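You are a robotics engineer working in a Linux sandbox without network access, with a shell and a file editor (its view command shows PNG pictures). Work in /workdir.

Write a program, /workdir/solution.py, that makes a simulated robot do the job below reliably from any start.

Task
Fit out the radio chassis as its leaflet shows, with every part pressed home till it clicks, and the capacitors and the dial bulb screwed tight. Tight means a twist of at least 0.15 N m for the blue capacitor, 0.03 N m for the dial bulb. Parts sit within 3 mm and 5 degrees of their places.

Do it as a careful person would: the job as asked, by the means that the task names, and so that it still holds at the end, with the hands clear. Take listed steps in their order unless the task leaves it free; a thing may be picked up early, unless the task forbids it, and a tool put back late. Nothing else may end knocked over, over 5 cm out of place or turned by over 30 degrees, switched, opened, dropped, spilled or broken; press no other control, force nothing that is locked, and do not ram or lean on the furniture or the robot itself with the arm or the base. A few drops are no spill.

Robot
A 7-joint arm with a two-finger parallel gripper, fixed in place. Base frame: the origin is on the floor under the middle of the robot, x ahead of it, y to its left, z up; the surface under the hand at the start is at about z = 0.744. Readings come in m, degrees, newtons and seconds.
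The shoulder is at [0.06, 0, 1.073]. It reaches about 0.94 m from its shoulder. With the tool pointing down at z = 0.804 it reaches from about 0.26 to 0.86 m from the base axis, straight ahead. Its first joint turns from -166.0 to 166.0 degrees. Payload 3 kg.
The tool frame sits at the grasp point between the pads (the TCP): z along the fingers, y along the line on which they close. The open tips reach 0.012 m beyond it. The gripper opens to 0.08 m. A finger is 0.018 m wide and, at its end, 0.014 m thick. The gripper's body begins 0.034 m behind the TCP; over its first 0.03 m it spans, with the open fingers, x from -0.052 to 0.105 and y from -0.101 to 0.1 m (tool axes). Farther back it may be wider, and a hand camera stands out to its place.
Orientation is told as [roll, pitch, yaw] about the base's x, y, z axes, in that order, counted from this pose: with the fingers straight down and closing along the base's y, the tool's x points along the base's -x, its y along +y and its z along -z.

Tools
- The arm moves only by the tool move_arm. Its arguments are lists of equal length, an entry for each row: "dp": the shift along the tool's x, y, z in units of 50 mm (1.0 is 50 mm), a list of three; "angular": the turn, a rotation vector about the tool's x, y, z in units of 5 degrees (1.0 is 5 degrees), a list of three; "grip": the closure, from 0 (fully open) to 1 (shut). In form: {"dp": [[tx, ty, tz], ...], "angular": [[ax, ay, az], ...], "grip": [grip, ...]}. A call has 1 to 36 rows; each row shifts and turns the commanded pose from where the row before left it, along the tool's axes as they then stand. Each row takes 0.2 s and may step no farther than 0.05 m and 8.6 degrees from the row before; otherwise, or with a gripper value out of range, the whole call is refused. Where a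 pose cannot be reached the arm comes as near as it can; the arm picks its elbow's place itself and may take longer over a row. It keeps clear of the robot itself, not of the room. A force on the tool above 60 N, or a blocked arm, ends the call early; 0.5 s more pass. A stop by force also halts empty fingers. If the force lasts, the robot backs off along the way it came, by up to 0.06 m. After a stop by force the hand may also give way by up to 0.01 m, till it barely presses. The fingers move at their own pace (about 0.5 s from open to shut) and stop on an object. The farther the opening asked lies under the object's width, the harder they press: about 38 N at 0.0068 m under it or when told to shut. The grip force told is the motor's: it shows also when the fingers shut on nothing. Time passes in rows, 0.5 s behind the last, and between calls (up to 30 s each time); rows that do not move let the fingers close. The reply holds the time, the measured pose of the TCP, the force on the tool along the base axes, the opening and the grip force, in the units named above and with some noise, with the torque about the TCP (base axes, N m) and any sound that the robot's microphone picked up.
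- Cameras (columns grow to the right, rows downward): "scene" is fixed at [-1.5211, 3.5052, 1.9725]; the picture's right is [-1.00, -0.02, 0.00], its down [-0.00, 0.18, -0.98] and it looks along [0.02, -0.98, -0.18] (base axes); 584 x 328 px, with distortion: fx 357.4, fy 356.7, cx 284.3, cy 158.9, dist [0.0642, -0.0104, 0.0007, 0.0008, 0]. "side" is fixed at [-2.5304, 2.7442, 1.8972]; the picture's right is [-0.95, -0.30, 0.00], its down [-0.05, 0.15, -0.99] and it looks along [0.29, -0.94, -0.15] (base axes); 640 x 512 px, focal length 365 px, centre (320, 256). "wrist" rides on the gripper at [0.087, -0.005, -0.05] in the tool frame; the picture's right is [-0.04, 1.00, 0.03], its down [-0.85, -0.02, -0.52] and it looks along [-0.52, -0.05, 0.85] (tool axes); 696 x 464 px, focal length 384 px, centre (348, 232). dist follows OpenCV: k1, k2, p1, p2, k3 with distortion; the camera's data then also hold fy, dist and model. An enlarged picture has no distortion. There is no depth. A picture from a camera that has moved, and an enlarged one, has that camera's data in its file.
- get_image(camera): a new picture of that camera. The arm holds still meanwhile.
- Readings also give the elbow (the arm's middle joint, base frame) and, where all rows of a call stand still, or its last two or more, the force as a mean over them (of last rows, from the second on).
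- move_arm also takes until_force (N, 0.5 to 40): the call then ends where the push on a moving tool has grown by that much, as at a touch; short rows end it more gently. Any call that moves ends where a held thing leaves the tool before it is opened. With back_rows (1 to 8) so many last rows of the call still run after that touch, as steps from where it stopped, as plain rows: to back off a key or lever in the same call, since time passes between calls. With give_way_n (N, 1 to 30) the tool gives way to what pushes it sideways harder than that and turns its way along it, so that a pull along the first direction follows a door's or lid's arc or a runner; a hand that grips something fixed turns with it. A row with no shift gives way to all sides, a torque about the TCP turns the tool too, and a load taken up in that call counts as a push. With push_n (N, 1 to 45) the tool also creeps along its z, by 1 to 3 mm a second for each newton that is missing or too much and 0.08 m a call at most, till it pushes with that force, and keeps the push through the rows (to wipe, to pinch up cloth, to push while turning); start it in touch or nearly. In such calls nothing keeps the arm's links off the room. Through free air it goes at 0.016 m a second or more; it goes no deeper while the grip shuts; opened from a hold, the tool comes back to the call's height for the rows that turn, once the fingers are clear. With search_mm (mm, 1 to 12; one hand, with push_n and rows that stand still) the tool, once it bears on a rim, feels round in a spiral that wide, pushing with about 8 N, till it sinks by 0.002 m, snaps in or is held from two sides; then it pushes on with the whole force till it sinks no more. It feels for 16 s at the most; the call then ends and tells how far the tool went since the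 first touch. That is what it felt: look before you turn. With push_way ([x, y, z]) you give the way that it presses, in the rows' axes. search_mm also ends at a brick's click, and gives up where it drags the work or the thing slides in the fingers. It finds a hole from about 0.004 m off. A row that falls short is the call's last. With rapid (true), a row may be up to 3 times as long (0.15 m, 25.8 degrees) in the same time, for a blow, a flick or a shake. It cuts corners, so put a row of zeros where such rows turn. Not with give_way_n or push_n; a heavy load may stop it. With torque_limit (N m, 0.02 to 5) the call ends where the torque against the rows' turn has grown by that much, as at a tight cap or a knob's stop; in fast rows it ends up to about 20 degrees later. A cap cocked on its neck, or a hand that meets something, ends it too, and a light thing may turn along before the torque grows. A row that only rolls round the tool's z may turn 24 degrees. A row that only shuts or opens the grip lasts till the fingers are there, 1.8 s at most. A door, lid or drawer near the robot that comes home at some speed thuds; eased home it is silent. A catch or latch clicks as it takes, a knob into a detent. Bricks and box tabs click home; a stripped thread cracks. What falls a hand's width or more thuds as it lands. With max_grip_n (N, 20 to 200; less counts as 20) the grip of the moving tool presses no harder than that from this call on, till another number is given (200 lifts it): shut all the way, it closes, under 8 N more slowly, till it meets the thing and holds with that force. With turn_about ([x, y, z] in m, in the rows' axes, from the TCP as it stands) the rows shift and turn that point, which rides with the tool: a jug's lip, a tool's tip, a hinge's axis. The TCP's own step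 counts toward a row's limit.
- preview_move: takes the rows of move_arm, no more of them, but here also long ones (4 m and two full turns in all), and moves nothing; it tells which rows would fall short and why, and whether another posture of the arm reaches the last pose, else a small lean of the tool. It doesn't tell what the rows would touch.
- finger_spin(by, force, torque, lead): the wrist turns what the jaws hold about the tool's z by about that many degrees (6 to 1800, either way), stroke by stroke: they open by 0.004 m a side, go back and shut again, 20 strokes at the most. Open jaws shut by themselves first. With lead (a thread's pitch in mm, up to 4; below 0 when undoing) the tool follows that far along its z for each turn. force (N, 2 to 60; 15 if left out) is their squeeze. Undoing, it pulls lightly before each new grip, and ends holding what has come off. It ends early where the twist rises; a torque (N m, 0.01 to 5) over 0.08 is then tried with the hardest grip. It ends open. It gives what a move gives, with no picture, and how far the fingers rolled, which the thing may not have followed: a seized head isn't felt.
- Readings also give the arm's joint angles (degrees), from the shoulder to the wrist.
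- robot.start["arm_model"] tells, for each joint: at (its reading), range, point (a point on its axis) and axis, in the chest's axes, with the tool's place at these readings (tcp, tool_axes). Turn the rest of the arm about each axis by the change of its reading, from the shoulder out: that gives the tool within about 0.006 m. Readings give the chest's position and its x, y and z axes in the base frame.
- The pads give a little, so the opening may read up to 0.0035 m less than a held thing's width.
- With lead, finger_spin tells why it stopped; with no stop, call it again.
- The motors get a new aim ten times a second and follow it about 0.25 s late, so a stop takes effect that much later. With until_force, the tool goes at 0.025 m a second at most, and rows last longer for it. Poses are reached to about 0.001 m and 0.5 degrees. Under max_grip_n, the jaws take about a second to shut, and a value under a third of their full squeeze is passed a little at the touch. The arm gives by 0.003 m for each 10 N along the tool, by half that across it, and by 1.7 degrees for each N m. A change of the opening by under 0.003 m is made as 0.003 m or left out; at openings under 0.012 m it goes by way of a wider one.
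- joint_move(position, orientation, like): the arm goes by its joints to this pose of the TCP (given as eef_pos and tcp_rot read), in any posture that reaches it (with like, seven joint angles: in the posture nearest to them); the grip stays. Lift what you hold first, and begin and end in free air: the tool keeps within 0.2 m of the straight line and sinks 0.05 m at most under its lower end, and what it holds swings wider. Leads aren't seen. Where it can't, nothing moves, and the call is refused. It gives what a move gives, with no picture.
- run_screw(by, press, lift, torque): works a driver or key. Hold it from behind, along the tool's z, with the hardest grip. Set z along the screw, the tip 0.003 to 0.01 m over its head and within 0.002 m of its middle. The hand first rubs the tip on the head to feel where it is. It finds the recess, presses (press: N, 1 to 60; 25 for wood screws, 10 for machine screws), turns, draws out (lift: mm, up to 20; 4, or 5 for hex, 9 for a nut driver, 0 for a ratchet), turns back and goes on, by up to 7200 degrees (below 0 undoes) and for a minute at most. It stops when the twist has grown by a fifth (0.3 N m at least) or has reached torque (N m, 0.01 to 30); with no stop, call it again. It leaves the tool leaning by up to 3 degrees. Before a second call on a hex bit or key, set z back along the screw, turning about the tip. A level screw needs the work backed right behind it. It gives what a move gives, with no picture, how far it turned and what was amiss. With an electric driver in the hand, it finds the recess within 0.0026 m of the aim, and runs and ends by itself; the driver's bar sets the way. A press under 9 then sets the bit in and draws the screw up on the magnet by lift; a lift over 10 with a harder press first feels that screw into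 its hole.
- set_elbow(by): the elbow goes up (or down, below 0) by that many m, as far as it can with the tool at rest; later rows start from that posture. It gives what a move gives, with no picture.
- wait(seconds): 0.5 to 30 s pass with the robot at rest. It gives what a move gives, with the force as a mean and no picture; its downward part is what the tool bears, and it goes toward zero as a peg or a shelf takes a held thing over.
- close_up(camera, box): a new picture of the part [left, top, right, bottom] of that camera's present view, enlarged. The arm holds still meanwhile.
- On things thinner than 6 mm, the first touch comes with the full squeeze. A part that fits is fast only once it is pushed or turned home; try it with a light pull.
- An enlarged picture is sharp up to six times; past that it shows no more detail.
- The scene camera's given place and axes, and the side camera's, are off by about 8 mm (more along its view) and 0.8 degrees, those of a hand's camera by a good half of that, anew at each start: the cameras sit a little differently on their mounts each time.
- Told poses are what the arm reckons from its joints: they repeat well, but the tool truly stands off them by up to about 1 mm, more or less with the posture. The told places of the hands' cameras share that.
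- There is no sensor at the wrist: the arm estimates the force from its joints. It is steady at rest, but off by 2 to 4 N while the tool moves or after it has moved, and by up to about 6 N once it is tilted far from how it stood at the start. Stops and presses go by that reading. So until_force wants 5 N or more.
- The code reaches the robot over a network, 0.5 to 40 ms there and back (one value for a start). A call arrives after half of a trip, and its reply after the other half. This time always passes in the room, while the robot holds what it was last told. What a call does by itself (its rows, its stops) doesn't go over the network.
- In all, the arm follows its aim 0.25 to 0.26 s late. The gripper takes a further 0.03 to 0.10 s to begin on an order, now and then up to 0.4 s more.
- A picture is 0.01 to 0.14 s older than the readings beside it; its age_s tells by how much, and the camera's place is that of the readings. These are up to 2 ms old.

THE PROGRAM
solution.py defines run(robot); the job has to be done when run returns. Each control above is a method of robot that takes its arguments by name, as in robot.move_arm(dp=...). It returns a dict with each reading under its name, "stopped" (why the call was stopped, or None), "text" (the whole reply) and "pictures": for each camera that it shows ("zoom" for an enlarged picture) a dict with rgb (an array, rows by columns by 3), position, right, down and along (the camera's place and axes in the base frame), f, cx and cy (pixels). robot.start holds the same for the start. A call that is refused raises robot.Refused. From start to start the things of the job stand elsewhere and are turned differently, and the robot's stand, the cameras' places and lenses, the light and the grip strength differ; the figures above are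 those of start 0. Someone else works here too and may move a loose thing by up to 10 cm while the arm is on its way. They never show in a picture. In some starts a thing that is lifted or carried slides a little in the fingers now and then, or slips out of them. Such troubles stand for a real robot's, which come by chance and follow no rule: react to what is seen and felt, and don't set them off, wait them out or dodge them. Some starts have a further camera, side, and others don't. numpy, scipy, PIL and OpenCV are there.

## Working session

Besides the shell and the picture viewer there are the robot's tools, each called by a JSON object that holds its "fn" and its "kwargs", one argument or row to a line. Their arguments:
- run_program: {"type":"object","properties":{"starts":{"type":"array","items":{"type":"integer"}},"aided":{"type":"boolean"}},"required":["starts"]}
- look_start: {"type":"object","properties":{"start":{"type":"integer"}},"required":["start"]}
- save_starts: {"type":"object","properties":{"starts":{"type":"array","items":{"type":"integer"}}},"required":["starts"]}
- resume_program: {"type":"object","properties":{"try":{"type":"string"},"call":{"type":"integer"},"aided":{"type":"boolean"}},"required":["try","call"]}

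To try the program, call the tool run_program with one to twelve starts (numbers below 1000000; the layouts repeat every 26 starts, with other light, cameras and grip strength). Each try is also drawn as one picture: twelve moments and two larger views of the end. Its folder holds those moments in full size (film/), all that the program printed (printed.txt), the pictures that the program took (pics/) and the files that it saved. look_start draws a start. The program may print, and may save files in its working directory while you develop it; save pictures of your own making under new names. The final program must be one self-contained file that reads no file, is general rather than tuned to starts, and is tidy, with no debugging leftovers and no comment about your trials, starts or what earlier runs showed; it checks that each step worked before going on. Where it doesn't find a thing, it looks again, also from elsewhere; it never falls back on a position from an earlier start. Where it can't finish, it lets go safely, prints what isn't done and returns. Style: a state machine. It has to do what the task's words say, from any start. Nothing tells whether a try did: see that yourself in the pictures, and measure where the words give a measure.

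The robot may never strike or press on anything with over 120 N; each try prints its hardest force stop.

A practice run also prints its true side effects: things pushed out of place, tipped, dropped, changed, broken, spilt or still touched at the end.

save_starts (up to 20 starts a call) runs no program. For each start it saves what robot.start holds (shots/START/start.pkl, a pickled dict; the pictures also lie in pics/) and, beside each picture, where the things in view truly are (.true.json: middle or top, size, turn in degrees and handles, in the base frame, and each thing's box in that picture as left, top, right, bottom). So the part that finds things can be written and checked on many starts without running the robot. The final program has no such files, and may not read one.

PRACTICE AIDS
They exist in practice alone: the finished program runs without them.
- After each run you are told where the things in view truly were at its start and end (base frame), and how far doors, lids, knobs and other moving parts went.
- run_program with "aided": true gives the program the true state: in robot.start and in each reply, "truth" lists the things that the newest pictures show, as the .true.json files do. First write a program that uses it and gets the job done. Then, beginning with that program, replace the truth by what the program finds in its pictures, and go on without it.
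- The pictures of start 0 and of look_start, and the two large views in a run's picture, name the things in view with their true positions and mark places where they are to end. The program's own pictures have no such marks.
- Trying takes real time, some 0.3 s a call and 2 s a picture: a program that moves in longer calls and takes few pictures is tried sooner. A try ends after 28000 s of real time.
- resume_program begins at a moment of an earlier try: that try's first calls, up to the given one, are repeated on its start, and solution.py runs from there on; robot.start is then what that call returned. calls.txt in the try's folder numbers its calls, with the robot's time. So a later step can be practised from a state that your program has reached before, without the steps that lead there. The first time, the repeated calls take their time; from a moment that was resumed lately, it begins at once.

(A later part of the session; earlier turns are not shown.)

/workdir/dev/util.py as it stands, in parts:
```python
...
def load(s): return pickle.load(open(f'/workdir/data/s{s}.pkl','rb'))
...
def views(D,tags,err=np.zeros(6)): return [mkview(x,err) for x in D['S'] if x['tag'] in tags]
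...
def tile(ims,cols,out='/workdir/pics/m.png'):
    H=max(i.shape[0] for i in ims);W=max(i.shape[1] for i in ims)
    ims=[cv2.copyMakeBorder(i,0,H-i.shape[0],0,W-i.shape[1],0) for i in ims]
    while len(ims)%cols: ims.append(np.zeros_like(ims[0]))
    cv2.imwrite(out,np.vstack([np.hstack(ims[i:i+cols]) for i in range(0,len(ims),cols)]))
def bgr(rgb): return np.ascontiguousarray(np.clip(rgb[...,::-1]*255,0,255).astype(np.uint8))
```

View /workdir/pics/m.png

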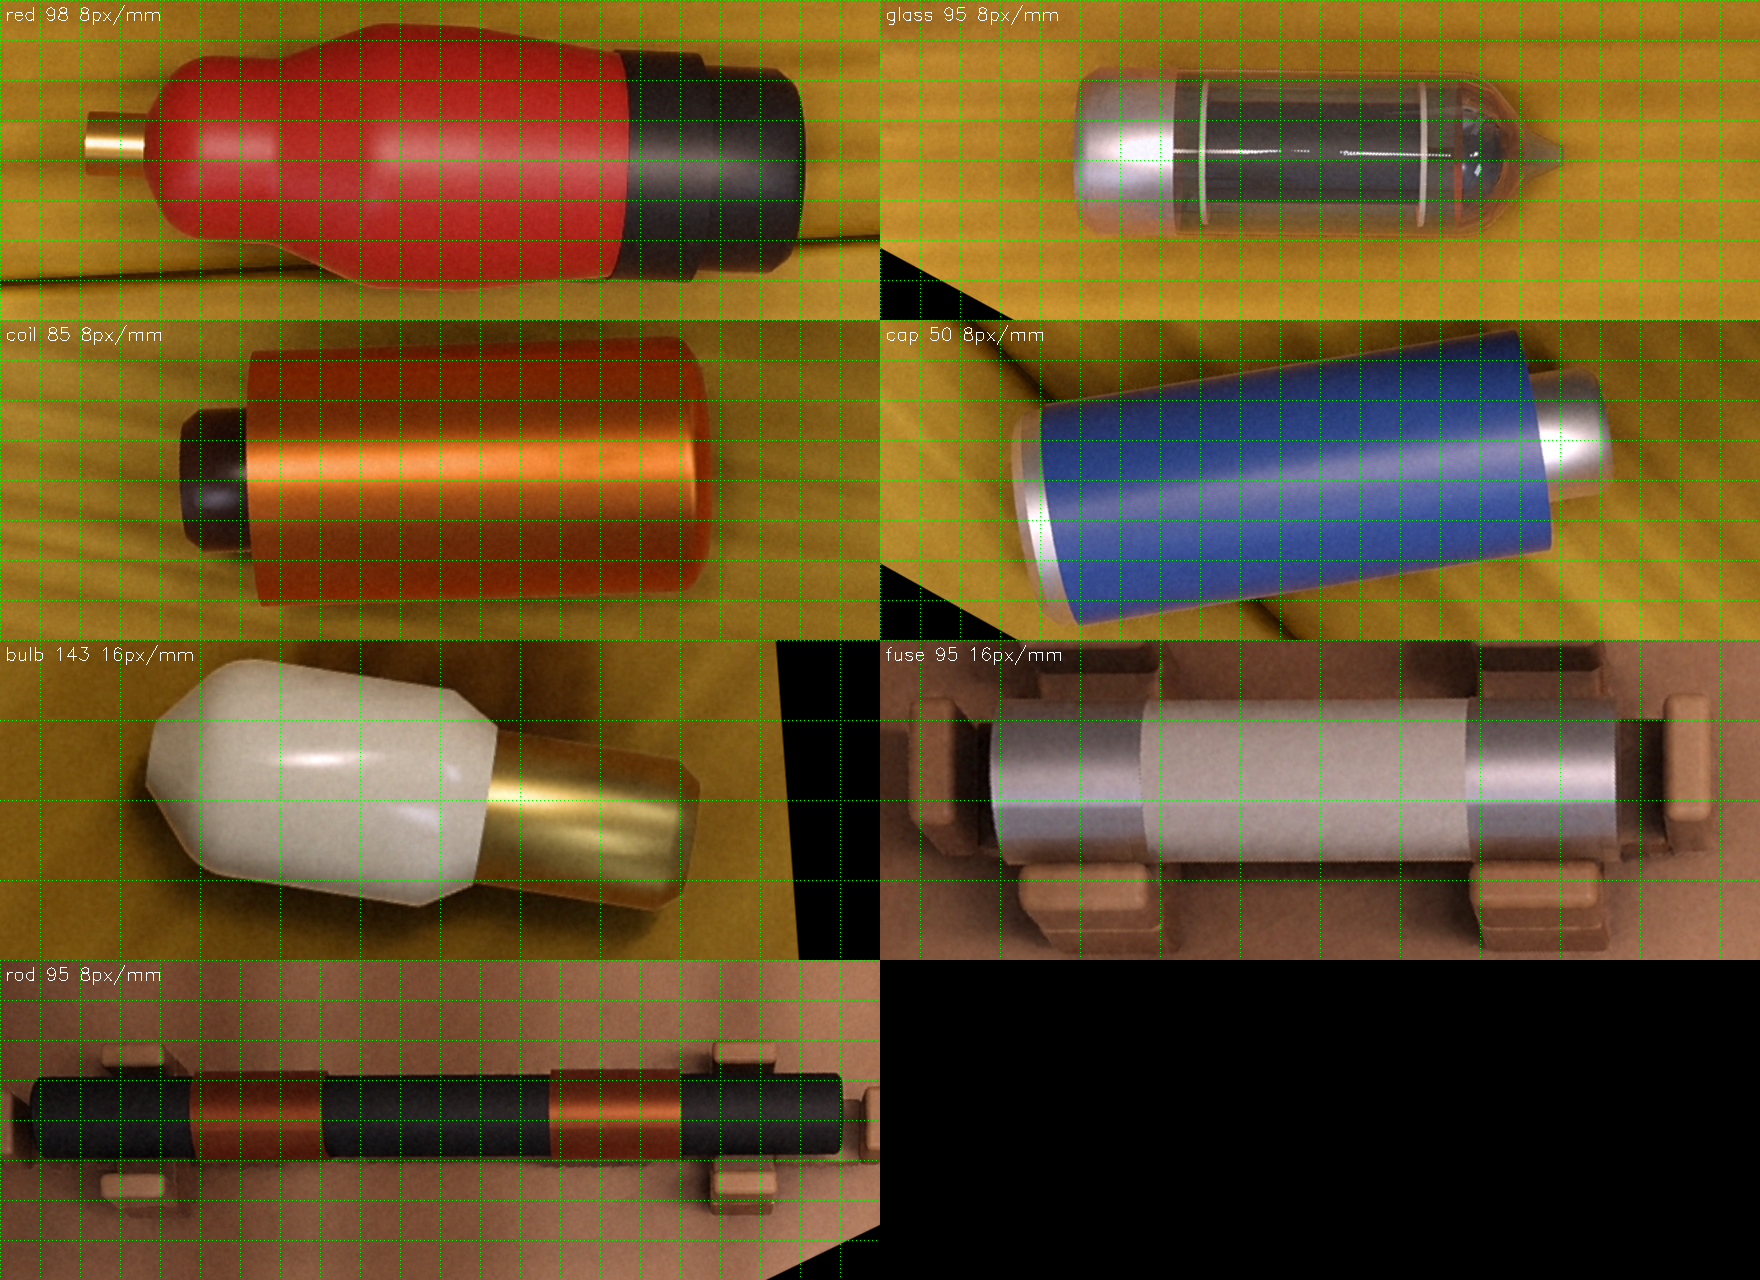

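```bash
cd /workdir && ls && ls dev src data runs | head -120
```

```text
data
dev
pics
runs
shots
solution.py
src
start0
data:
cal.pkl
parts0.pkl
s0.pkl
s1.pkl
s10.pkl
s11.pkl
s12.pkl
s13.pkl
s14.pkl
s15.pkl
s16.pkl
s17.pkl
s2.pkl
s3.pkl
s4.pkl
s5.pkl
s6.pkl
s7.pkl
s8.pkl
s9.pkl

dev:
base.py
build.sh
chk.py
leaf.py
leaf2.py
lib.py
mont.py
r1.py
t1.py
t2.py
t3.py
t4.py
t_cal.py
util.py

runs:
002_start1
003_start0
004_start0
005_start0

src:
00_head.py
10_view.py
20_chassis.py
```

```bash
cd /workdir && cat src/00_head.py src/10_view.py src/20_chassis.py
```

```text
"""Fits out the radio chassis as its leaflet shows."""
from dataclasses import dataclass, field, replace
from itertools import permutations, product

import cv2
import numpy as np
from scipy import fft, ndimage
from scipy.optimize import least_squares
from scipy.spatial.transform import Rotation


# ---------------------------------------------------------------- geometry

MM = 0.001
UP = np.array([0.0, 0.0, 1.0])
TOOL_DOWN = np.diag([-1.0, 1.0, -1.0])
SHOULDER = np.array([0.06, 0.0, 1.073])
ROUGH_TABLE_Z = 0.744


def unit(v):
    return v / np.maximum(np.linalg.norm(v, axis=-1, keepdims=True), 1e-12)


def turn(axis, degrees):
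    """Rotation matrix (or a stack of them) about 'x', 'y' or 'z'."""
    vector = np.radians(degrees)[..., None] * np.eye(3)["xyz".index(axis)]
    return Rotation.from_rotvec(vector).as_matrix()


def spin(vector):
    return Rotation.from_rotvec(vector).as_matrix()


def heading(degrees):
    a = np.radians(degrees)
    return np.stack([np.cos(a), np.sin(a), 0 * a], -1)


def azimuth(v):
    return np.degrees(np.arctan2(v[..., 1], v[..., 0]))


def angle_between(a, b):
    return np.degrees(np.arccos(np.clip(np.sum(unit(a) * unit(b), -1), -1, 1)))


def flat_distance(a, b):
    return np.linalg.norm((a - b)[..., :2], axis=-1)


class Grid:
    """A raster on a plane: columns run along axes[:, 0], rows along axes[:, 1]."""

    def __init__(self, origin, axes, x_range, y_range, step):
        self.axes, self.step = axes, step
        self.corner = origin + axes[:, :2] @ [x_range[0], y_range[0]]
        self.shape = tuple(int(round((r[1] - r[0]) / step)) + 1 for r in (y_range, x_range))

    def point(self, row, col):
        return self.corner + self.step * (np.multiply.outer(col, self.axes[:, 0])
                                          + np.multiply.outer(row, self.axes[:, 1]))

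    def points(self):
        return self.point(*np.indices(self.shape))

    def cell(self, points):
        local = (points - self.corner) @ self.axes[:, :2] / self.step
        return local[..., 1], local[..., 0]


def robust_fit(misses, start, tolerances):
    """Minimises the rows of misses(x), playing down outliers, with a unit pull of x toward zero."""
    x = np.array(start, float)
    for tolerance in tolerances:
        base = misses(x)
        weight = np.broadcast_to(1 / (1 + (base ** 2).sum(1, keepdims=True) / tolerance ** 2), base.shape)
        slope = np.stack([(misses(x + 1e-3 * e) - base).ravel() / 1e-3 for e in np.eye(len(x))], 1)
        weighted = slope.T * weight.ravel()
        x -= np.linalg.solve(weighted @ slope + np.eye(len(x)), weighted @ base.ravel() + x)
    return x
# ---------------------------------------------------------------- pictures

TONE_MIX = np.float32([[0.36, 0.5, 0.14], [1.6, -1.6, 0.0], [0.4, 0.4, -0.8]])
FINGER_CORNERS = MM * np.array([(x, y, z) for x in (-12, 12) for y, z in
                                ((-2, 14), (16, 14), (30, -24), (30, -36), (-2, -36))])


class View:
    """One picture of the hand camera, with the fingers masked out."""

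    def __init__(self, picture, tool_position, tool_axes, opening, mount_error):
        self.rgb = picture["rgb"].astype(np.float32) / 255
        self.tone = np.log(self.rgb + 0.08) @ TONE_MIX.T
        self.f = picture["f"]
        self.centre = np.array([picture["cx"], picture["cy"]]) - 0.5
        self.told_eye = np.array(picture["position"], float)
        self.told_axes = np.stack([picture[k] for k in ("right", "down", "along")], 1)
        self.tool_position, self.tool_axes, self.opening = tool_position, tool_axes, opening
        self.correct(mount_error)
        self.mask_fingers()

    def correct(self, mount_error):
        self.eye = self.told_eye + self.told_axes @ mount_error[:3]
        self.axes = self.told_axes @ spin(mount_error[3:])

    def mask_fingers(self):
        self.clear = np.ones(self.rgb.shape[:2], np.float32)
        for side in (-1, 1):
            corners = (FINGER_CORNERS + [0, self.opening / 2, 0]) * [1, side, 1]
            self.mask(corners @ self.tool_axes.T + self.tool_position)

    def mask(self, corners):
        hull = cv2.convexHull(np.clip(self.project(corners), -2e4, 2e4).astype(np.int32))
        cv2.fillConvexPoly(self.clear, hull, 0)

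    def project(self, points):
        local = (points - self.eye) @ self.axes
        return self.centre + self.f * local[..., :2] / np.maximum(local[..., 2:], 1e-4)

    def sample(self, image, pixels):
        """Bilinear values at pixels; zero outside the picture."""
        flat = pixels.reshape(-1, 2).astype(np.float32)
        padded = np.concatenate([flat, np.zeros((-len(flat) % 1024 or 1024, 2), np.float32)])
        values = cv2.remap(image, np.clip(padded, -9, 9999).reshape(-1, 1024, 2), None, cv2.INTER_LINEAR)
        return values.reshape(len(padded), -1)[:len(flat)].reshape(pixels.shape[:-1] + image.shape[2:])

    def sees(self, points):
        return self.sample(self.clear, self.project(points)) > 0.99

    def rectify(self, image, grid, lift=0.0):
        """The image laid onto the grid's plane (shifted by lift), and where that is valid."""
        offset = grid.corner + lift * grid.axes[:, 2] - self.eye
        basis = self.axes.T @ np.column_stack([grid.step * grid.axes[:, :2], offset])
        lens = np.array([[self.f, 0, self.centre[0]], [0, self.f, self.centre[1]], [0, 0, 1]])
        warped, clear = (cv2.warpPerspective(i, lens @ basis, grid.shape[::-1],
                                             flags=cv2.INTER_LINEAR | cv2.WARP_INVERSE_MAP)
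                         for i in (image, self.clear))
        rows, cols = np.ogrid[:grid.shape[0], :grid.shape[1]]
        return warped, (clear > 0.99) & (basis[2, 0] * cols + basis[2, 1] * rows + basis[2, 2] > 0.02)


def edge_field(tone, valid, soft, blur=0.8):
    """Edge directions as complex numbers of twice their angle, with a strength that saturates."""
    smooth = cv2.GaussianBlur(tone, (0, 0), blur)
    slope = cv2.Scharr(smooth, -1, 1, 0, scale=1 / 32) + 1j * cv2.Scharr(smooth, -1, 0, 1, scale=1 / 32)
    tensor = np.atleast_3d(slope ** 2).sum(2)
    inside = cv2.erode(valid.astype(np.uint8), np.ones((int(4 * blur) + 3,) * 2, np.uint8))
    return (inside * tensor / (np.abs(tensor) + soft ** 2)).astype(np.complex64)


def outline_kernel(points, normals, shape):
    """Spectrum of an outline given as complex points (in cells) and complex unit normals."""
    kernel = np.zeros(shape, np.complex64)
    cells = tuple(np.round(c).astype(int) % n for c, n in zip((points.imag, points.real), shape))
    np.add.at(kernel, cells, normals ** 2 / len(points))
    return np.conj(fft.fft2(kernel))


def match_outline(edges, points, normals, angles, blur=1.0):
    """For each cell, the best agreement of the turned outline with the edges, and its angle."""
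    margin = int(np.abs(points).max()) + 1
    shape = [fft.next_fast_len(n + margin) for n in edges.shape]
    spectrum = ndimage.fourier_gaussian(fft.fft2(edges, shape), blur)
    best, best_angle = np.full(edges.shape, -1.0, np.float32), np.zeros(edges.shape, np.float32)
    for angle in angles:
        rotor = np.exp(1j * np.radians(angle))
        score = fft.ifft2(spectrum * outline_kernel(points * rotor, normals * rotor, shape))
        score = score.real[:edges.shape[0], :edges.shape[1]]
        best_angle[score > best] = angle
        best = np.maximum(best, score)
    return best, best_angle


def polygon_outline(corners, step):
    """Evenly spaced complex points and normals along a closed polygon."""
    closed = np.append(corners, corners[0])
    run = np.append(0, np.cumsum(np.abs(np.diff(closed))))
    at = np.arange(step / 2, run[-1], step)
    side = np.diff(closed)[np.searchsorted(run, at) - 1]
    return np.interp(at, run, closed), 1j * side / np.abs(side)


def box_outline(half_x, half_y, step):
    return polygon_outline(half_x * np.array([1, -1, -1, 1]) + 1j * half_y * np.array([1, 1, -1, -1]), step)


def peak(score):
    """Row, column (to a fraction of a cell) and value of the maximum."""
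    row, col = np.unravel_index(np.argmax(score), score.shape)
    around = np.pad(score, 1, "edge")[row:row + 3, col:col + 3]
    shift = [(a - c) / min(2 * (a - 2 * b + c), -1e-9) for a, b, c in (around[:, 1], around[1])]
    return row + shift[0], col + shift[1], float(score[row, col])


def locate_round(view, centre, radius, reach):
    """Pixel and score of the middle of a level round thing within reach of where it is expected."""
    step = radius / 9
    half = step * np.ceil((reach + 1.6 * radius) / step)
    grid = Grid(centre, np.eye(3), (-half, half), (-half, half), step)
    tone, valid = view.rectify(view.tone, grid)
    cells_per_pixel = np.linalg.norm(centre - view.eye) / view.f / step
    edges = edge_field(tone * np.float32([1, 0.4, 0.4]), valid, 0.03 / max(cells_per_pixel, 1.5), 1.0)
    offsets = np.add.outer(1j * np.arange(-13, 14), np.arange(-13, 14))
    weight = np.exp(-((np.abs(offsets) - 8) / 3) ** 2)
    ring = (weight / weight.sum() * np.exp(2j * np.angle(offsets))).astype(np.complex64)
    score = cv2.matchTemplate(*(np.dstack([a.real, a.imag]) for a in (edges, ring)), cv2.TM_CCORR)
    row, col, value = peak(score)
    return view.project(grid.point(row + 13, col + 13)), value
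# ---------------------------------------------------------------- the chassis
# Sizes are those of the design in mm; the real set is larger or smaller by a measured scale.

PLATE_HALF = (160, 100)
PLATE_TOP = 45
SOCKET_RADIUS = {"valve": 17.5, "capacitor": 13, "glass": 14, "coil": 15, "bulb": 9}
SOCKETS = {"valve": [(5, 0), (45.8, 64), (-12.2, 64)],
           "capacitor": [(68, 0), (130, 0)],
           "glass": [(-128, -64), (0, -64), (128, -64)],
           "coil": [(-64, -64), (64, -64)],
           "bulb": [(-55, 0)]}
RIMS = np.array([(x, y, PLATE_TOP + 8, SOCKET_RADIUS[name] - 1)
                 for name, places in SOCKETS.items() for x, y in places], float)
MARKS = np.array([(x + side * (r + 6), y, PLATE_TOP + 0.4, 1.9) for x, y, _, r in RIMS for side in (-1, 1)]
                 + [(x - 16, y - 21, PLATE_TOP + 0.4, 4.2) for x, y in SOCKETS["valve"]], float)


@dataclass
class Placement:
    """Where something stands on the table: the middle of its foot, its turn and its scale."""
    origin: np.ndarray
    yaw: float
    scale: float

    def world(self, design):
        return self.origin + MM * self.scale * np.asarray(design, float) @ turn("z", self.yaw).T

    def design(self, points):
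        return (points - self.origin) @ turn("z", self.yaw) / (MM * self.scale)

    def moved(self, by):
        return Placement(self.origin + by[:3], self.yaw + np.degrees(by[3]), self.scale + by[4])


def plan_outline():
    """The chassis from above: the sockets' rings and the plate's edge, in design mm."""
    around = np.exp(2j * np.pi * np.arange(32) / 32)
    rings = [(x + 1j * y + k * r * around, around) for x, y, _, r in RIMS for k in (0.8, 1.05)]
    return [np.concatenate(a) for a in zip(*rings, box_outline(*PLATE_HALF, 6))]


def spot_chassis(view, table_z, scales):
    """The best place for the chassis in one view, and its score."""
    grid = Grid(UP * (table_z + 0.045), np.eye(3), (0.0, 1.0), (-0.9, 0.9), 2.5 * MM)
    edges = edge_field(*view.rectify(view.tone, grid), 0.05, 0.6)
    points, normals = plan_outline()
    found = []
    for scale in scales:
        score, angle = match_outline(edges, points * scale * MM / grid.step, normals, range(0, 360, 3), 0.7)
        row, col, value = peak(score)
        origin = grid.point(row, col) - 0.045 * UP
        found.append((Placement(origin, float(angle[round(row), round(col)]), scale), value))
    return max(found, key=lambda f: f[1])


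def sight_marks(view, chassis, marks, reach, least):
    """Design points and pixels of those round marks that the view shows clearly."""
    seen = []
    for mark in marks[view.sees(chassis.world(marks[:, :3]))]:
        pixel, score = locate_round(view, chassis.world(mark[:3]), mark[3] * MM * chassis.scale, reach)
        if score > least:
            seen.append(np.append(mark[:3], pixel))
    return np.array(seen).reshape(-1, 5)


def fit_chassis(views, chassis, marks, reach, spread, mount_error=None):
    """Fits the chassis (x, y, z, yaw and scale, held to their spread) to its marks in the views.

    With a mount error given, that is fitted too. Returns both and the number of agreeing marks.
    """
    fine = marks is MARKS
    sights = [sight_marks(v, chassis, marks, reach, 0.4 if fine else 0.2) for v in views]
    spread = np.append(spread, [] if mount_error is None else [0.005] * 3 + [0.01] * 3)
    noise = 0.3 * MM if fine else 1.2 * MM
    per_pixel = [(chassis.world(s[:, :3]) - v.eye) @ v.axes[:, 2:] / v.f / noise for v, s in zip(views, sights)]

    def misses(x):
        moved, found = chassis.moved(x[:5] * spread[:5]), []
        for view, seen, weight in zip(views, sights, per_pixel):
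            if mount_error is not None:
                view.correct(mount_error + x[5:] * spread[5:])
            found.append((view.project(moved.world(seen[:, :3])) - seen[:, 3:]) * weight)
        return np.concatenate(found)

    x = robust_fit(misses, np.zeros(len(spread)), np.geomspace(12, 1.2, 12))
    agreeing = int((np.linalg.norm(misses(x), axis=1) < 2.5).sum())
    fit_chassis.debug = (sights, misses(x) * noise)
    x = x * spread
    return chassis.moved(x[:5]), None if mount_error is None else mount_error + x[5:], agreeing
```

```bash
cd /workdir && cat dev/base.py dev/util.py dev/build.sh dev/t_cal.py
```

```text
import numpy as np, cv2, pickle
from scipy.spatial.transform import Rotation as Rot
R0=np.diag([-1.,1.,-1.])
def rot_of(rpy): return Rot.from_euler('xyz',rpy,degrees=True).as_matrix()@R0
def rpy_of(R): return Rot.from_matrix(R@R0).as_euler('xyz',degrees=True)
def Rz(a): return Rot.from_euler('z',a,degrees=True).as_matrix()
def Ry(a): return Rot.from_euler('y',a,degrees=True).as_matrix()
def Rx(a): return Rot.from_euler('x',a,degrees=True).as_matrix()
class Arm:
    def __init__(s,robot):
        s.r=robot; s.take(robot.start); s.grip=1-robot.start['grip_width']/0.08
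        s.grip=min(1,max(0,s.grip))
        s.cp=s.p.copy(); s.cR=s.R.copy()
    def take(s,d):
        s.last=d; s.p=np.array(d['eef_pos']); s.R=rot_of(d['tcp_rot']); return d
    def go(s,p,R=None,grip=None,step=0.045,astep=8,**kw):
        R=s.cR if R is None else R; p=np.array(p,float)
        if grip is not None: s.grip=grip
        rv=Rot.from_matrix(s.cR.T@R).as_rotvec()
        n=int(max(1,np.ceil(np.linalg.norm(p-s.cp)/step),np.ceil(np.degrees(np.linalg.norm(rv))/astep)))
        dp=[];an=[];Rc=s.cR
        for i in range(n):
            dp.append((Rc.T@(p-s.cp)/n/0.05).tolist()); an.append((np.degrees(rv)/n/5).tolist()); Rc=Rc@Rot.from_rotvec(rv/n).as_matrix()
        for i in range(0,n,36):
            d=s.take(s.r.move_arm(dp=dp[i:i+36],angular=an[i:i+36],grip=[s.grip]*len(dp[i:i+36]),**kw))
        s.cp=p;s.cR=R
        if d['stopped']: s.cp=s.p.copy(); s.cR=s.R.copy()
        return d
def proj(c,P):
    d=np.asarray(P)-c['position']; z=d@c['along']
    return np.stack([c['cx']+c['f']*(d@c['right'])/z, c['cy']+c.get('fy',c['f'])*(d@c['down'])/z],-1)
def zoom(robot,cam,c,P,k=6):
    H,W=c['rgb'].shape[:2]; u,v=proj(c,P); w,h=W/k,H/k
    l=float(np.clip(u-w/2,0,W-w)); t=float(np.clip(v-h/2,0,H-h))
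    return robot.close_up(camera=cam,box=[l,t,l+w,t+h])
class Kin:
    def __init__(s,start):
        m=start['arm_model']; c=np.array(start['chest position'])
        s.q0=np.radians(m['at']); s.lo,s.hi=np.radians(m['range']).T
        s.pt=np.array(m['point'])+c; ax=np.array(m['axis']); s.ax=ax/np.linalg.norm(ax,axis=1)[:,None]
        s.tcp=np.array(m['tcp'])+c; s.R=np.array(m['tool_axes']).T
        s.K=np.array([np.cross(np.eye(3),a) for a in s.ax]); s.KK=s.K@s.K
    def fk(s,q):
        n=len(q); R=np.tile(np.eye(3),(n,1,1)); t=np.zeros((n,3)); P=[];A=[]
        for j in range(7):
            p=R@s.pt[j]+t; P.append(p); A.append(R@s.ax[j])
            d=(q[:,j]-s.q0[j])[:,None,None]
            R=R@(np.eye(3)+np.sin(d)*s.K[j]+(1-np.cos(d))*s.KK[j]); t=p-R@s.pt[j]
        return R@s.tcp+t,R@s.R,np.stack(P,1),np.stack(A,1)
    def solve(s,p,R,q,it=40,pull=0.15):
        q=q.copy(); mid=(s.lo+s.hi)/2; half=(s.hi-s.lo)/2
        for i in range(it):
            t,Rc,P,A=s.fk(q)
            e=np.hstack([p-t,0.3*Rot.from_matrix(R@Rc.transpose(0,2,1)).as_rotvec()])
            J=np.concatenate([np.cross(A,t[:,None]-P),0.3*A],2).transpose(0,2,1)
            u=(q-mid)/half; g=-u**5; g[:,2]-=0.6*q[:,2]; g*=pull*(i<it-6)
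            r=e-(J@g[...,None])[...,0]
            dq=g+(J.transpose(0,2,1)@np.linalg.solve(J@J.transpose(0,2,1)+1e-4*np.eye(6),r[...,None]))[...,0]
            dq/=np.maximum(1,np.abs(dq).max(1)/0.35)[:,None]
            q=np.clip(q+dq,s.lo+0.02,s.hi-0.02)
        return q,np.linalg.norm(e,axis=1)
    def best(s,p,R):
        b=np.arctan2(p[1],p[0]-0.06)
        Q=np.array([[b,0.4,0,1.9,j5,0.9,j7] for j5 in(-1.2,0,1.2) for j7 in(-3,-1.5,0,1.4)])
        q,e=s.solve(np.tile(p,(len(Q),1)),np.tile(R,(len(Q),1,1)),Q)
        u=(2*q-s.lo-s.hi)/(s.hi-s.lo); c=(u**6).sum(1)+0.3*q[:,2]**2+1000*e
        i=np.argmin(c); return q[i],e[i]
def jgo(a,p,R):
    if not hasattr(a,'kin'): a.kin=Kin(a.r.start)
    q,e=a.kin.best(np.array(p,float),R)
    if e>0.002: print('unreachable',p,e); return None
    try: d=a.take(a.r.joint_move(position=list(map(float,p)),orientation=rpy_of(R).tolist(),like=np.degrees(q).tolist()))
    except a.r.Refused as x: print('refused',x); return None
    a.cp=np.array(p,float); a.cR=R; d['like']=np.degrees(q).round(1)
    return d
def mount(start):
    c=start['pictures']['wrist']; R=rot_of(start['tcp_rot'])
    return R.T@(c['position']-start['eef_pos']), R.T@np.stack([c['right'],c['down'],c['along']],1)
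def view(m,target,dist,az,lean=0,roll=0):
    """camera looks at target; picture's down points to azimuth az+roll; view leans by lean toward az"""
    C=Rz(az)@Ry(-lean)@Rz(roll)@np.array([[0,1,0],[1,0,0],[0,0,-1.]])
    R=Rot.from_matrix(C@m[1].T).as_matrix()
    return np.array(target)-dist*C[:,2]-R@m[0],R
def snap(a):
    a.r.wait(seconds=0.5); d=a.r.get_image(camera='wrist'); return d['pictures']['wrist'],d.get('truth')
import sys,pickle,time
sys.path.insert(0,'/workdir/dev')
from lib import *
import lib
np.set_printoptions(suppress=True,linewidth=200,precision=4)
def load(s): return pickle.load(open(f'/workdir/data/s{s}.pkl','rb'))
def mkview(x,err=np.zeros(6)):
    return View(x['pic'],np.array(x['p']),Rotation.from_euler('xyz',x['rpy'],degrees=True).as_matrix()@TOOL_DOWN,0.08,err)
def views(D,tags,err=np.zeros(6)): return [mkview(x,err) for x in D['S'] if x['tag'] in tags]
def tr(D,n): return [t for t in D['T'] if t['name']==n]
def tile(ims,cols,out='/workdir/pics/m.png'):
    H=max(i.shape[0] for i in ims);W=max(i.shape[1] for i in ims)
    ims=[cv2.copyMakeBorder(i,0,H-i.shape[0],0,W-i.shape[1],0) for i in ims]
    while len(ims)%cols: ims.append(np.zeros_like(ims[0]))
    cv2.imwrite(out,np.vstack([np.hstack(ims[i:i+cols]) for i in range(0,len(ims),cols)]))
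def bgr(rgb): return np.ascontiguousarray(np.clip(rgb[...,::-1]*255,0,255).astype(np.uint8))
#!/bin/bash
# usage: build.sh [extra files]; writes dev/lib.py and solution.py
cd /workdir; python3 - "$@" <<'P'
import glob,sys
s='\n\n\n'.join(open(f).read().strip('\n') for f in sorted(glob.glob('src/*.py')))+'\n'
open('dev/lib.py','w').write(s)
if sys.argv[1:]!=['-']: open('solution.py','w').write(s+''.join('\n\n'+open(f).read() for f in sys.argv[1:]))
P
from util import *
out={}
for s in range(18):
    D=load(s); t=time.time(); ch=tr(D,'radio chassis')[0]
    F=views(D,['find']); res=[]
    for v in F:
        c,sc=spot_chassis(v,ROUGH_TABLE_Z,(0.95,))
        c,_,n=fit_chassis([v],c,RIMS,0.012,[.02,.02,.01,.1,.03]); res.append((c,sc,n))
    txt=[(round(sc,2),n,int(np.linalg.norm(c.origin[:2]-ch['centre'][:2])*1000)) for c,sc,n in res]
    c=max(res,key=lambda r:r[1])[0]
    c,_,n=fit_chassis(views(D,['over']),c,RIMS,0.02,[.02,.02,.01,.1,.03])
    V=views(D,['cal','grid','over']); e=np.zeros(6)
    c,e,n1=fit_chassis(V,c,RIMS,0.02,[.02,.02,.01,.1,.03],e)
    c,e,n2=fit_chassis(V,c,MARKS,0.003,[.02,.02,.01,.1,.03],e)
    c,e,n3=fit_chassis(V,c,MARKS,0.0015,[.02,.02,.01,.1,.03],e)
    sg,m=fit_chassis.debug
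    print(s,n1,n2,n3,len(m),'rms',round(np.median(np.linalg.norm(m,axis=1))*1000,2),((c.origin-[*ch['centre'][:2],ch['foot_top_z'][0]])*1000).round(1),round((c.yaw-ch['yaw']+180)%360-180,1),round(c.scale*320-ch['size'][0]*1000,1),(1000*V[0].tool_axes.T@(V[0].eye-V[0].tool_position)).round(1),round(time.time()-t,1))
    out[s]=(c,e)
pickle.dump(out,open('data/cal.pkl','wb'))
```

View /workdir/start0/pics/000_wrist.png

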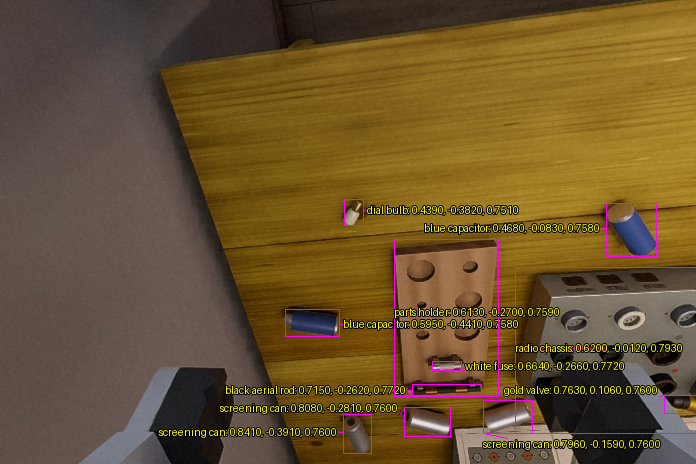

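```bash
cd /workdir && python3 - <<'P'
import sys; sys.path.insert(0,'dev')
from util import *
D=load(0)
print([x['tag'] for x in D['S']])
for t in D['T']: print(t)
V=views(D,['over','cal'])
tile([bgr(v.rgb)[::-1,::-1].copy() for v in V[:6]],2)
P
```

```text
['find', 'find', 'find', 'over', 'over', 'over', 'cal', 'cal', 'cal', 'cal', 'cal', 'cal', 'cal', 'grid', 'grid', 'grid', 'grid', 'grid', 'grid', 'grid', 'grid', 'grid', 'grid', 'grid', 'grid', 'grid', 'grid', 'leaf', 'leafz']
{'name': 'radio chassis', 'centre': [0.62, -0.012, 0.793], 'size': [0.301, 0.188, 0.097], 'yaw': -87.0, 'tilt': 0, 'foot_top_z': [0.744, 0.841]}
{'name': 'gold valve', 'centre': [0.763, 0.106, 0.76], 'size': [0.031, 0.031, 0.082], 'yaw': -32.0, 'tilt': 86, 'foot_top_z': [0.739, 0.78]}
{'name': 'grey valve', 'centre': [0.785, 0.258, 0.76], 'size': [0.031, 0.031, 0.082], 'yaw': -124.0, 'tilt': 86, 'foot_top_z': [0.742, 0.778]}
{'name': 'screening can', 'centre': [0.841, -0.391, 0.76], 'size': [0.031, 0.031, 0.064], 'yaw': -166.0, 'tilt': 90, 'foot_top_z': [0.744, 0.775]}
{'name': 'screening can', 'centre': [0.796, -0.159, 0.76], 'size': [0.031, 0.031, 0.064], 'yaw': 119.0, 'tilt': 90, 'foot_top_z': [0.744, 0.775]}
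{'name': 'screening can', 'centre': [0.808, -0.281, 0.76], 'size': [0.031, 0.031, 0.064], 'yaw': -112.0, 'tilt': 90, 'foot_top_z': [0.744, 0.775]}
{'name': 'blue capacitor', 'centre': [0.595, -0.441, 0.758], 'size': [0.026, 0.026, 0.068], 'yaw': 78.0, 'tilt': 90, 'foot_top_z': [0.744, 0.771]}
{'name': 'blue capacitor', 'centre': [0.468, -0.083, 0.758], 'size': [0.026, 0.026, 0.068], 'yaw': -139.0, 'tilt': 90, 'foot_top_z': [0.744, 0.771]}
{'name': 'dial bulb', 'centre': [0.439, -0.382, 0.751], 'size': [0.013, 0.013, 0.032], 'yaw': 152.0, 'tilt': 90, 'foot_top_z': [0.744, 0.757]}
{'name': 'white fuse', 'centre': [0.664, -0.266, 0.772], 'size': [0.036, 0.009, 0.009], 'yaw': 95.0, 'tilt': 27, 'foot_top_z': [0.765, 0.778]}
{'name': 'black aerial rod', 'centre': [0.715, -0.262, 0.772], 'size': [0.094, 0.009, 0.009], 'yaw': 95.0, 'tilt': 9, 'foot_top_z': [0.766, 0.777]}
{'name': 'parts holder', 'centre': [0.613, -0.27, 0.759], 'size': [0.113, 0.254, 0.029], 'yaw': -85.0, 'tilt': 0, 'foot_top_z': [0.744, 0.774]}
{'name': 'red valve', 'centre': [0.452, 0.067, 0.76], 'size': [0.031, 0.031, 0.082], 'yaw': 167.0, 'tilt': 86, 'foot_top_z': [0.739, 0.78]}
{'name': 'copper coil', 'centre': [0.76, 0.012, 0.76], 'size': [0.03, 0.03, 0.06], 'yaw': 158.0, 'tilt': 90, 'foot_top_z': [0.744, 0.775]}
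{'name': 'small glass valve', 'centre': [0.524, 0.195, 0.78], 'size': [0.02, 0.02, 0.056], 'yaw': 4.0, 'tilt': 0, 'foot_top_z': [0.752, 0.808]}
{'name': 'small glass valve', 'centre': [0.467, 0.314, 0.754], 'size': [0.02, 0.02, 0.056], 'yaw': 96.0, 'tilt': 90, 'foot_top_z': [0.744, 0.764]}
{'name': 'small glass valve', 'centre': [0.542, 0.326, 0.754], 'size': [0.02, 0.02, 0.056], 'yaw': 120.0, 'tilt': 90, 'foot_top_z': [0.744, 0.764]}
{'name': 'copper coil', 'centre': [0.332, 0.068, 0.76], 'size': [0.03, 0.03, 0.06], 'yaw': -97.0, 'tilt': 90, 'foot_top_z': [0.744, 0.775]}
{'name': 'valve holder', 'centre': [0.624, 0.226, 0.752], 'size': [0.113, 0.254, 0.015], 'yaw': -88.0, 'tilt': 0, 'foot_top_z': [0.744, 0.76]}
{'name': 'radio leaflet', 'centre': [0.93, -0.005, 0.883], 'size': [0.437, 0.201, 0.276], 'yaw': -85.0, 'tilt': 0, 'foot_top_z': [0.744, 1.021]}
{'name': 'star block', 'centre': [0.663, 0.455, 0.756], 'size': [0.041, 0.041, 0.024], 'yaw': -84.0, 'tilt': 0, 'foot_top_z': [0.744, 0.768]}
{'name': 'letter e block', 'centre': [0.472, 0.4, 0.756], 'size': [0.022, 0.037, 0.023], 'yaw': -130.0, 'tilt': 0, 'foot_top_z': [0.744, 0.767]}
{'name': 'letter l block', 'centre': [0.5, 0.471, 0.756], 'size': [0.022, 0.04, 0.023], 'yaw': -98.0, 'tilt': 0, 'foot_top_z': [0.744, 0.768]}
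{'name': 'letter s block', 'centre': [0.575, 0.479, 0.756], 'size': [0.024, 0.037, 0.024], 'yaw': -78.0, 'tilt': 0, 'foot_top_z': [0.745, 0.768]}
{'name': 'letter b block', 'centre': [0.603, 0.363, 0.756], 'size': [0.027, 0.038, 0.023], 'yaw': -95.0, 'tilt': 0, 'foot_top_z': [0.744, 0.767]}
{'name': 'iron type frame', 'centre': [0.555, 0.606, 0.755], 'size': [0.167, 0.149, 0.02], 'yaw': -85.0, 'tilt': 0, 'foot_top_z': [0.744, 0.765]}
{'name': 'red locking wedge', 'centre': [0.669, 0.359, 0.763], 'size': [0.092, 0.02, 0.037], 'yaw': -77.0, 'tilt': 0, 'foot_top_z': [0.745, 0.781]}
{'name': 'spacing bar', 'centre': [0.689, 0.648, 0.753], 'size': [0.138, 0.017, 0.017], 'yaw': -94.0, 'tilt': 0, 'foot_top_z': [0.744, 0.761]}
{'name': 'bookplate leaflet', 'centre': [0.843, 0.622, 0.883], 'size': [0.437, 0.201, 0.276], 'yaw': -96.0, 'tilt': 0, 'foot_top_z': [0.744, 1.021]}
```

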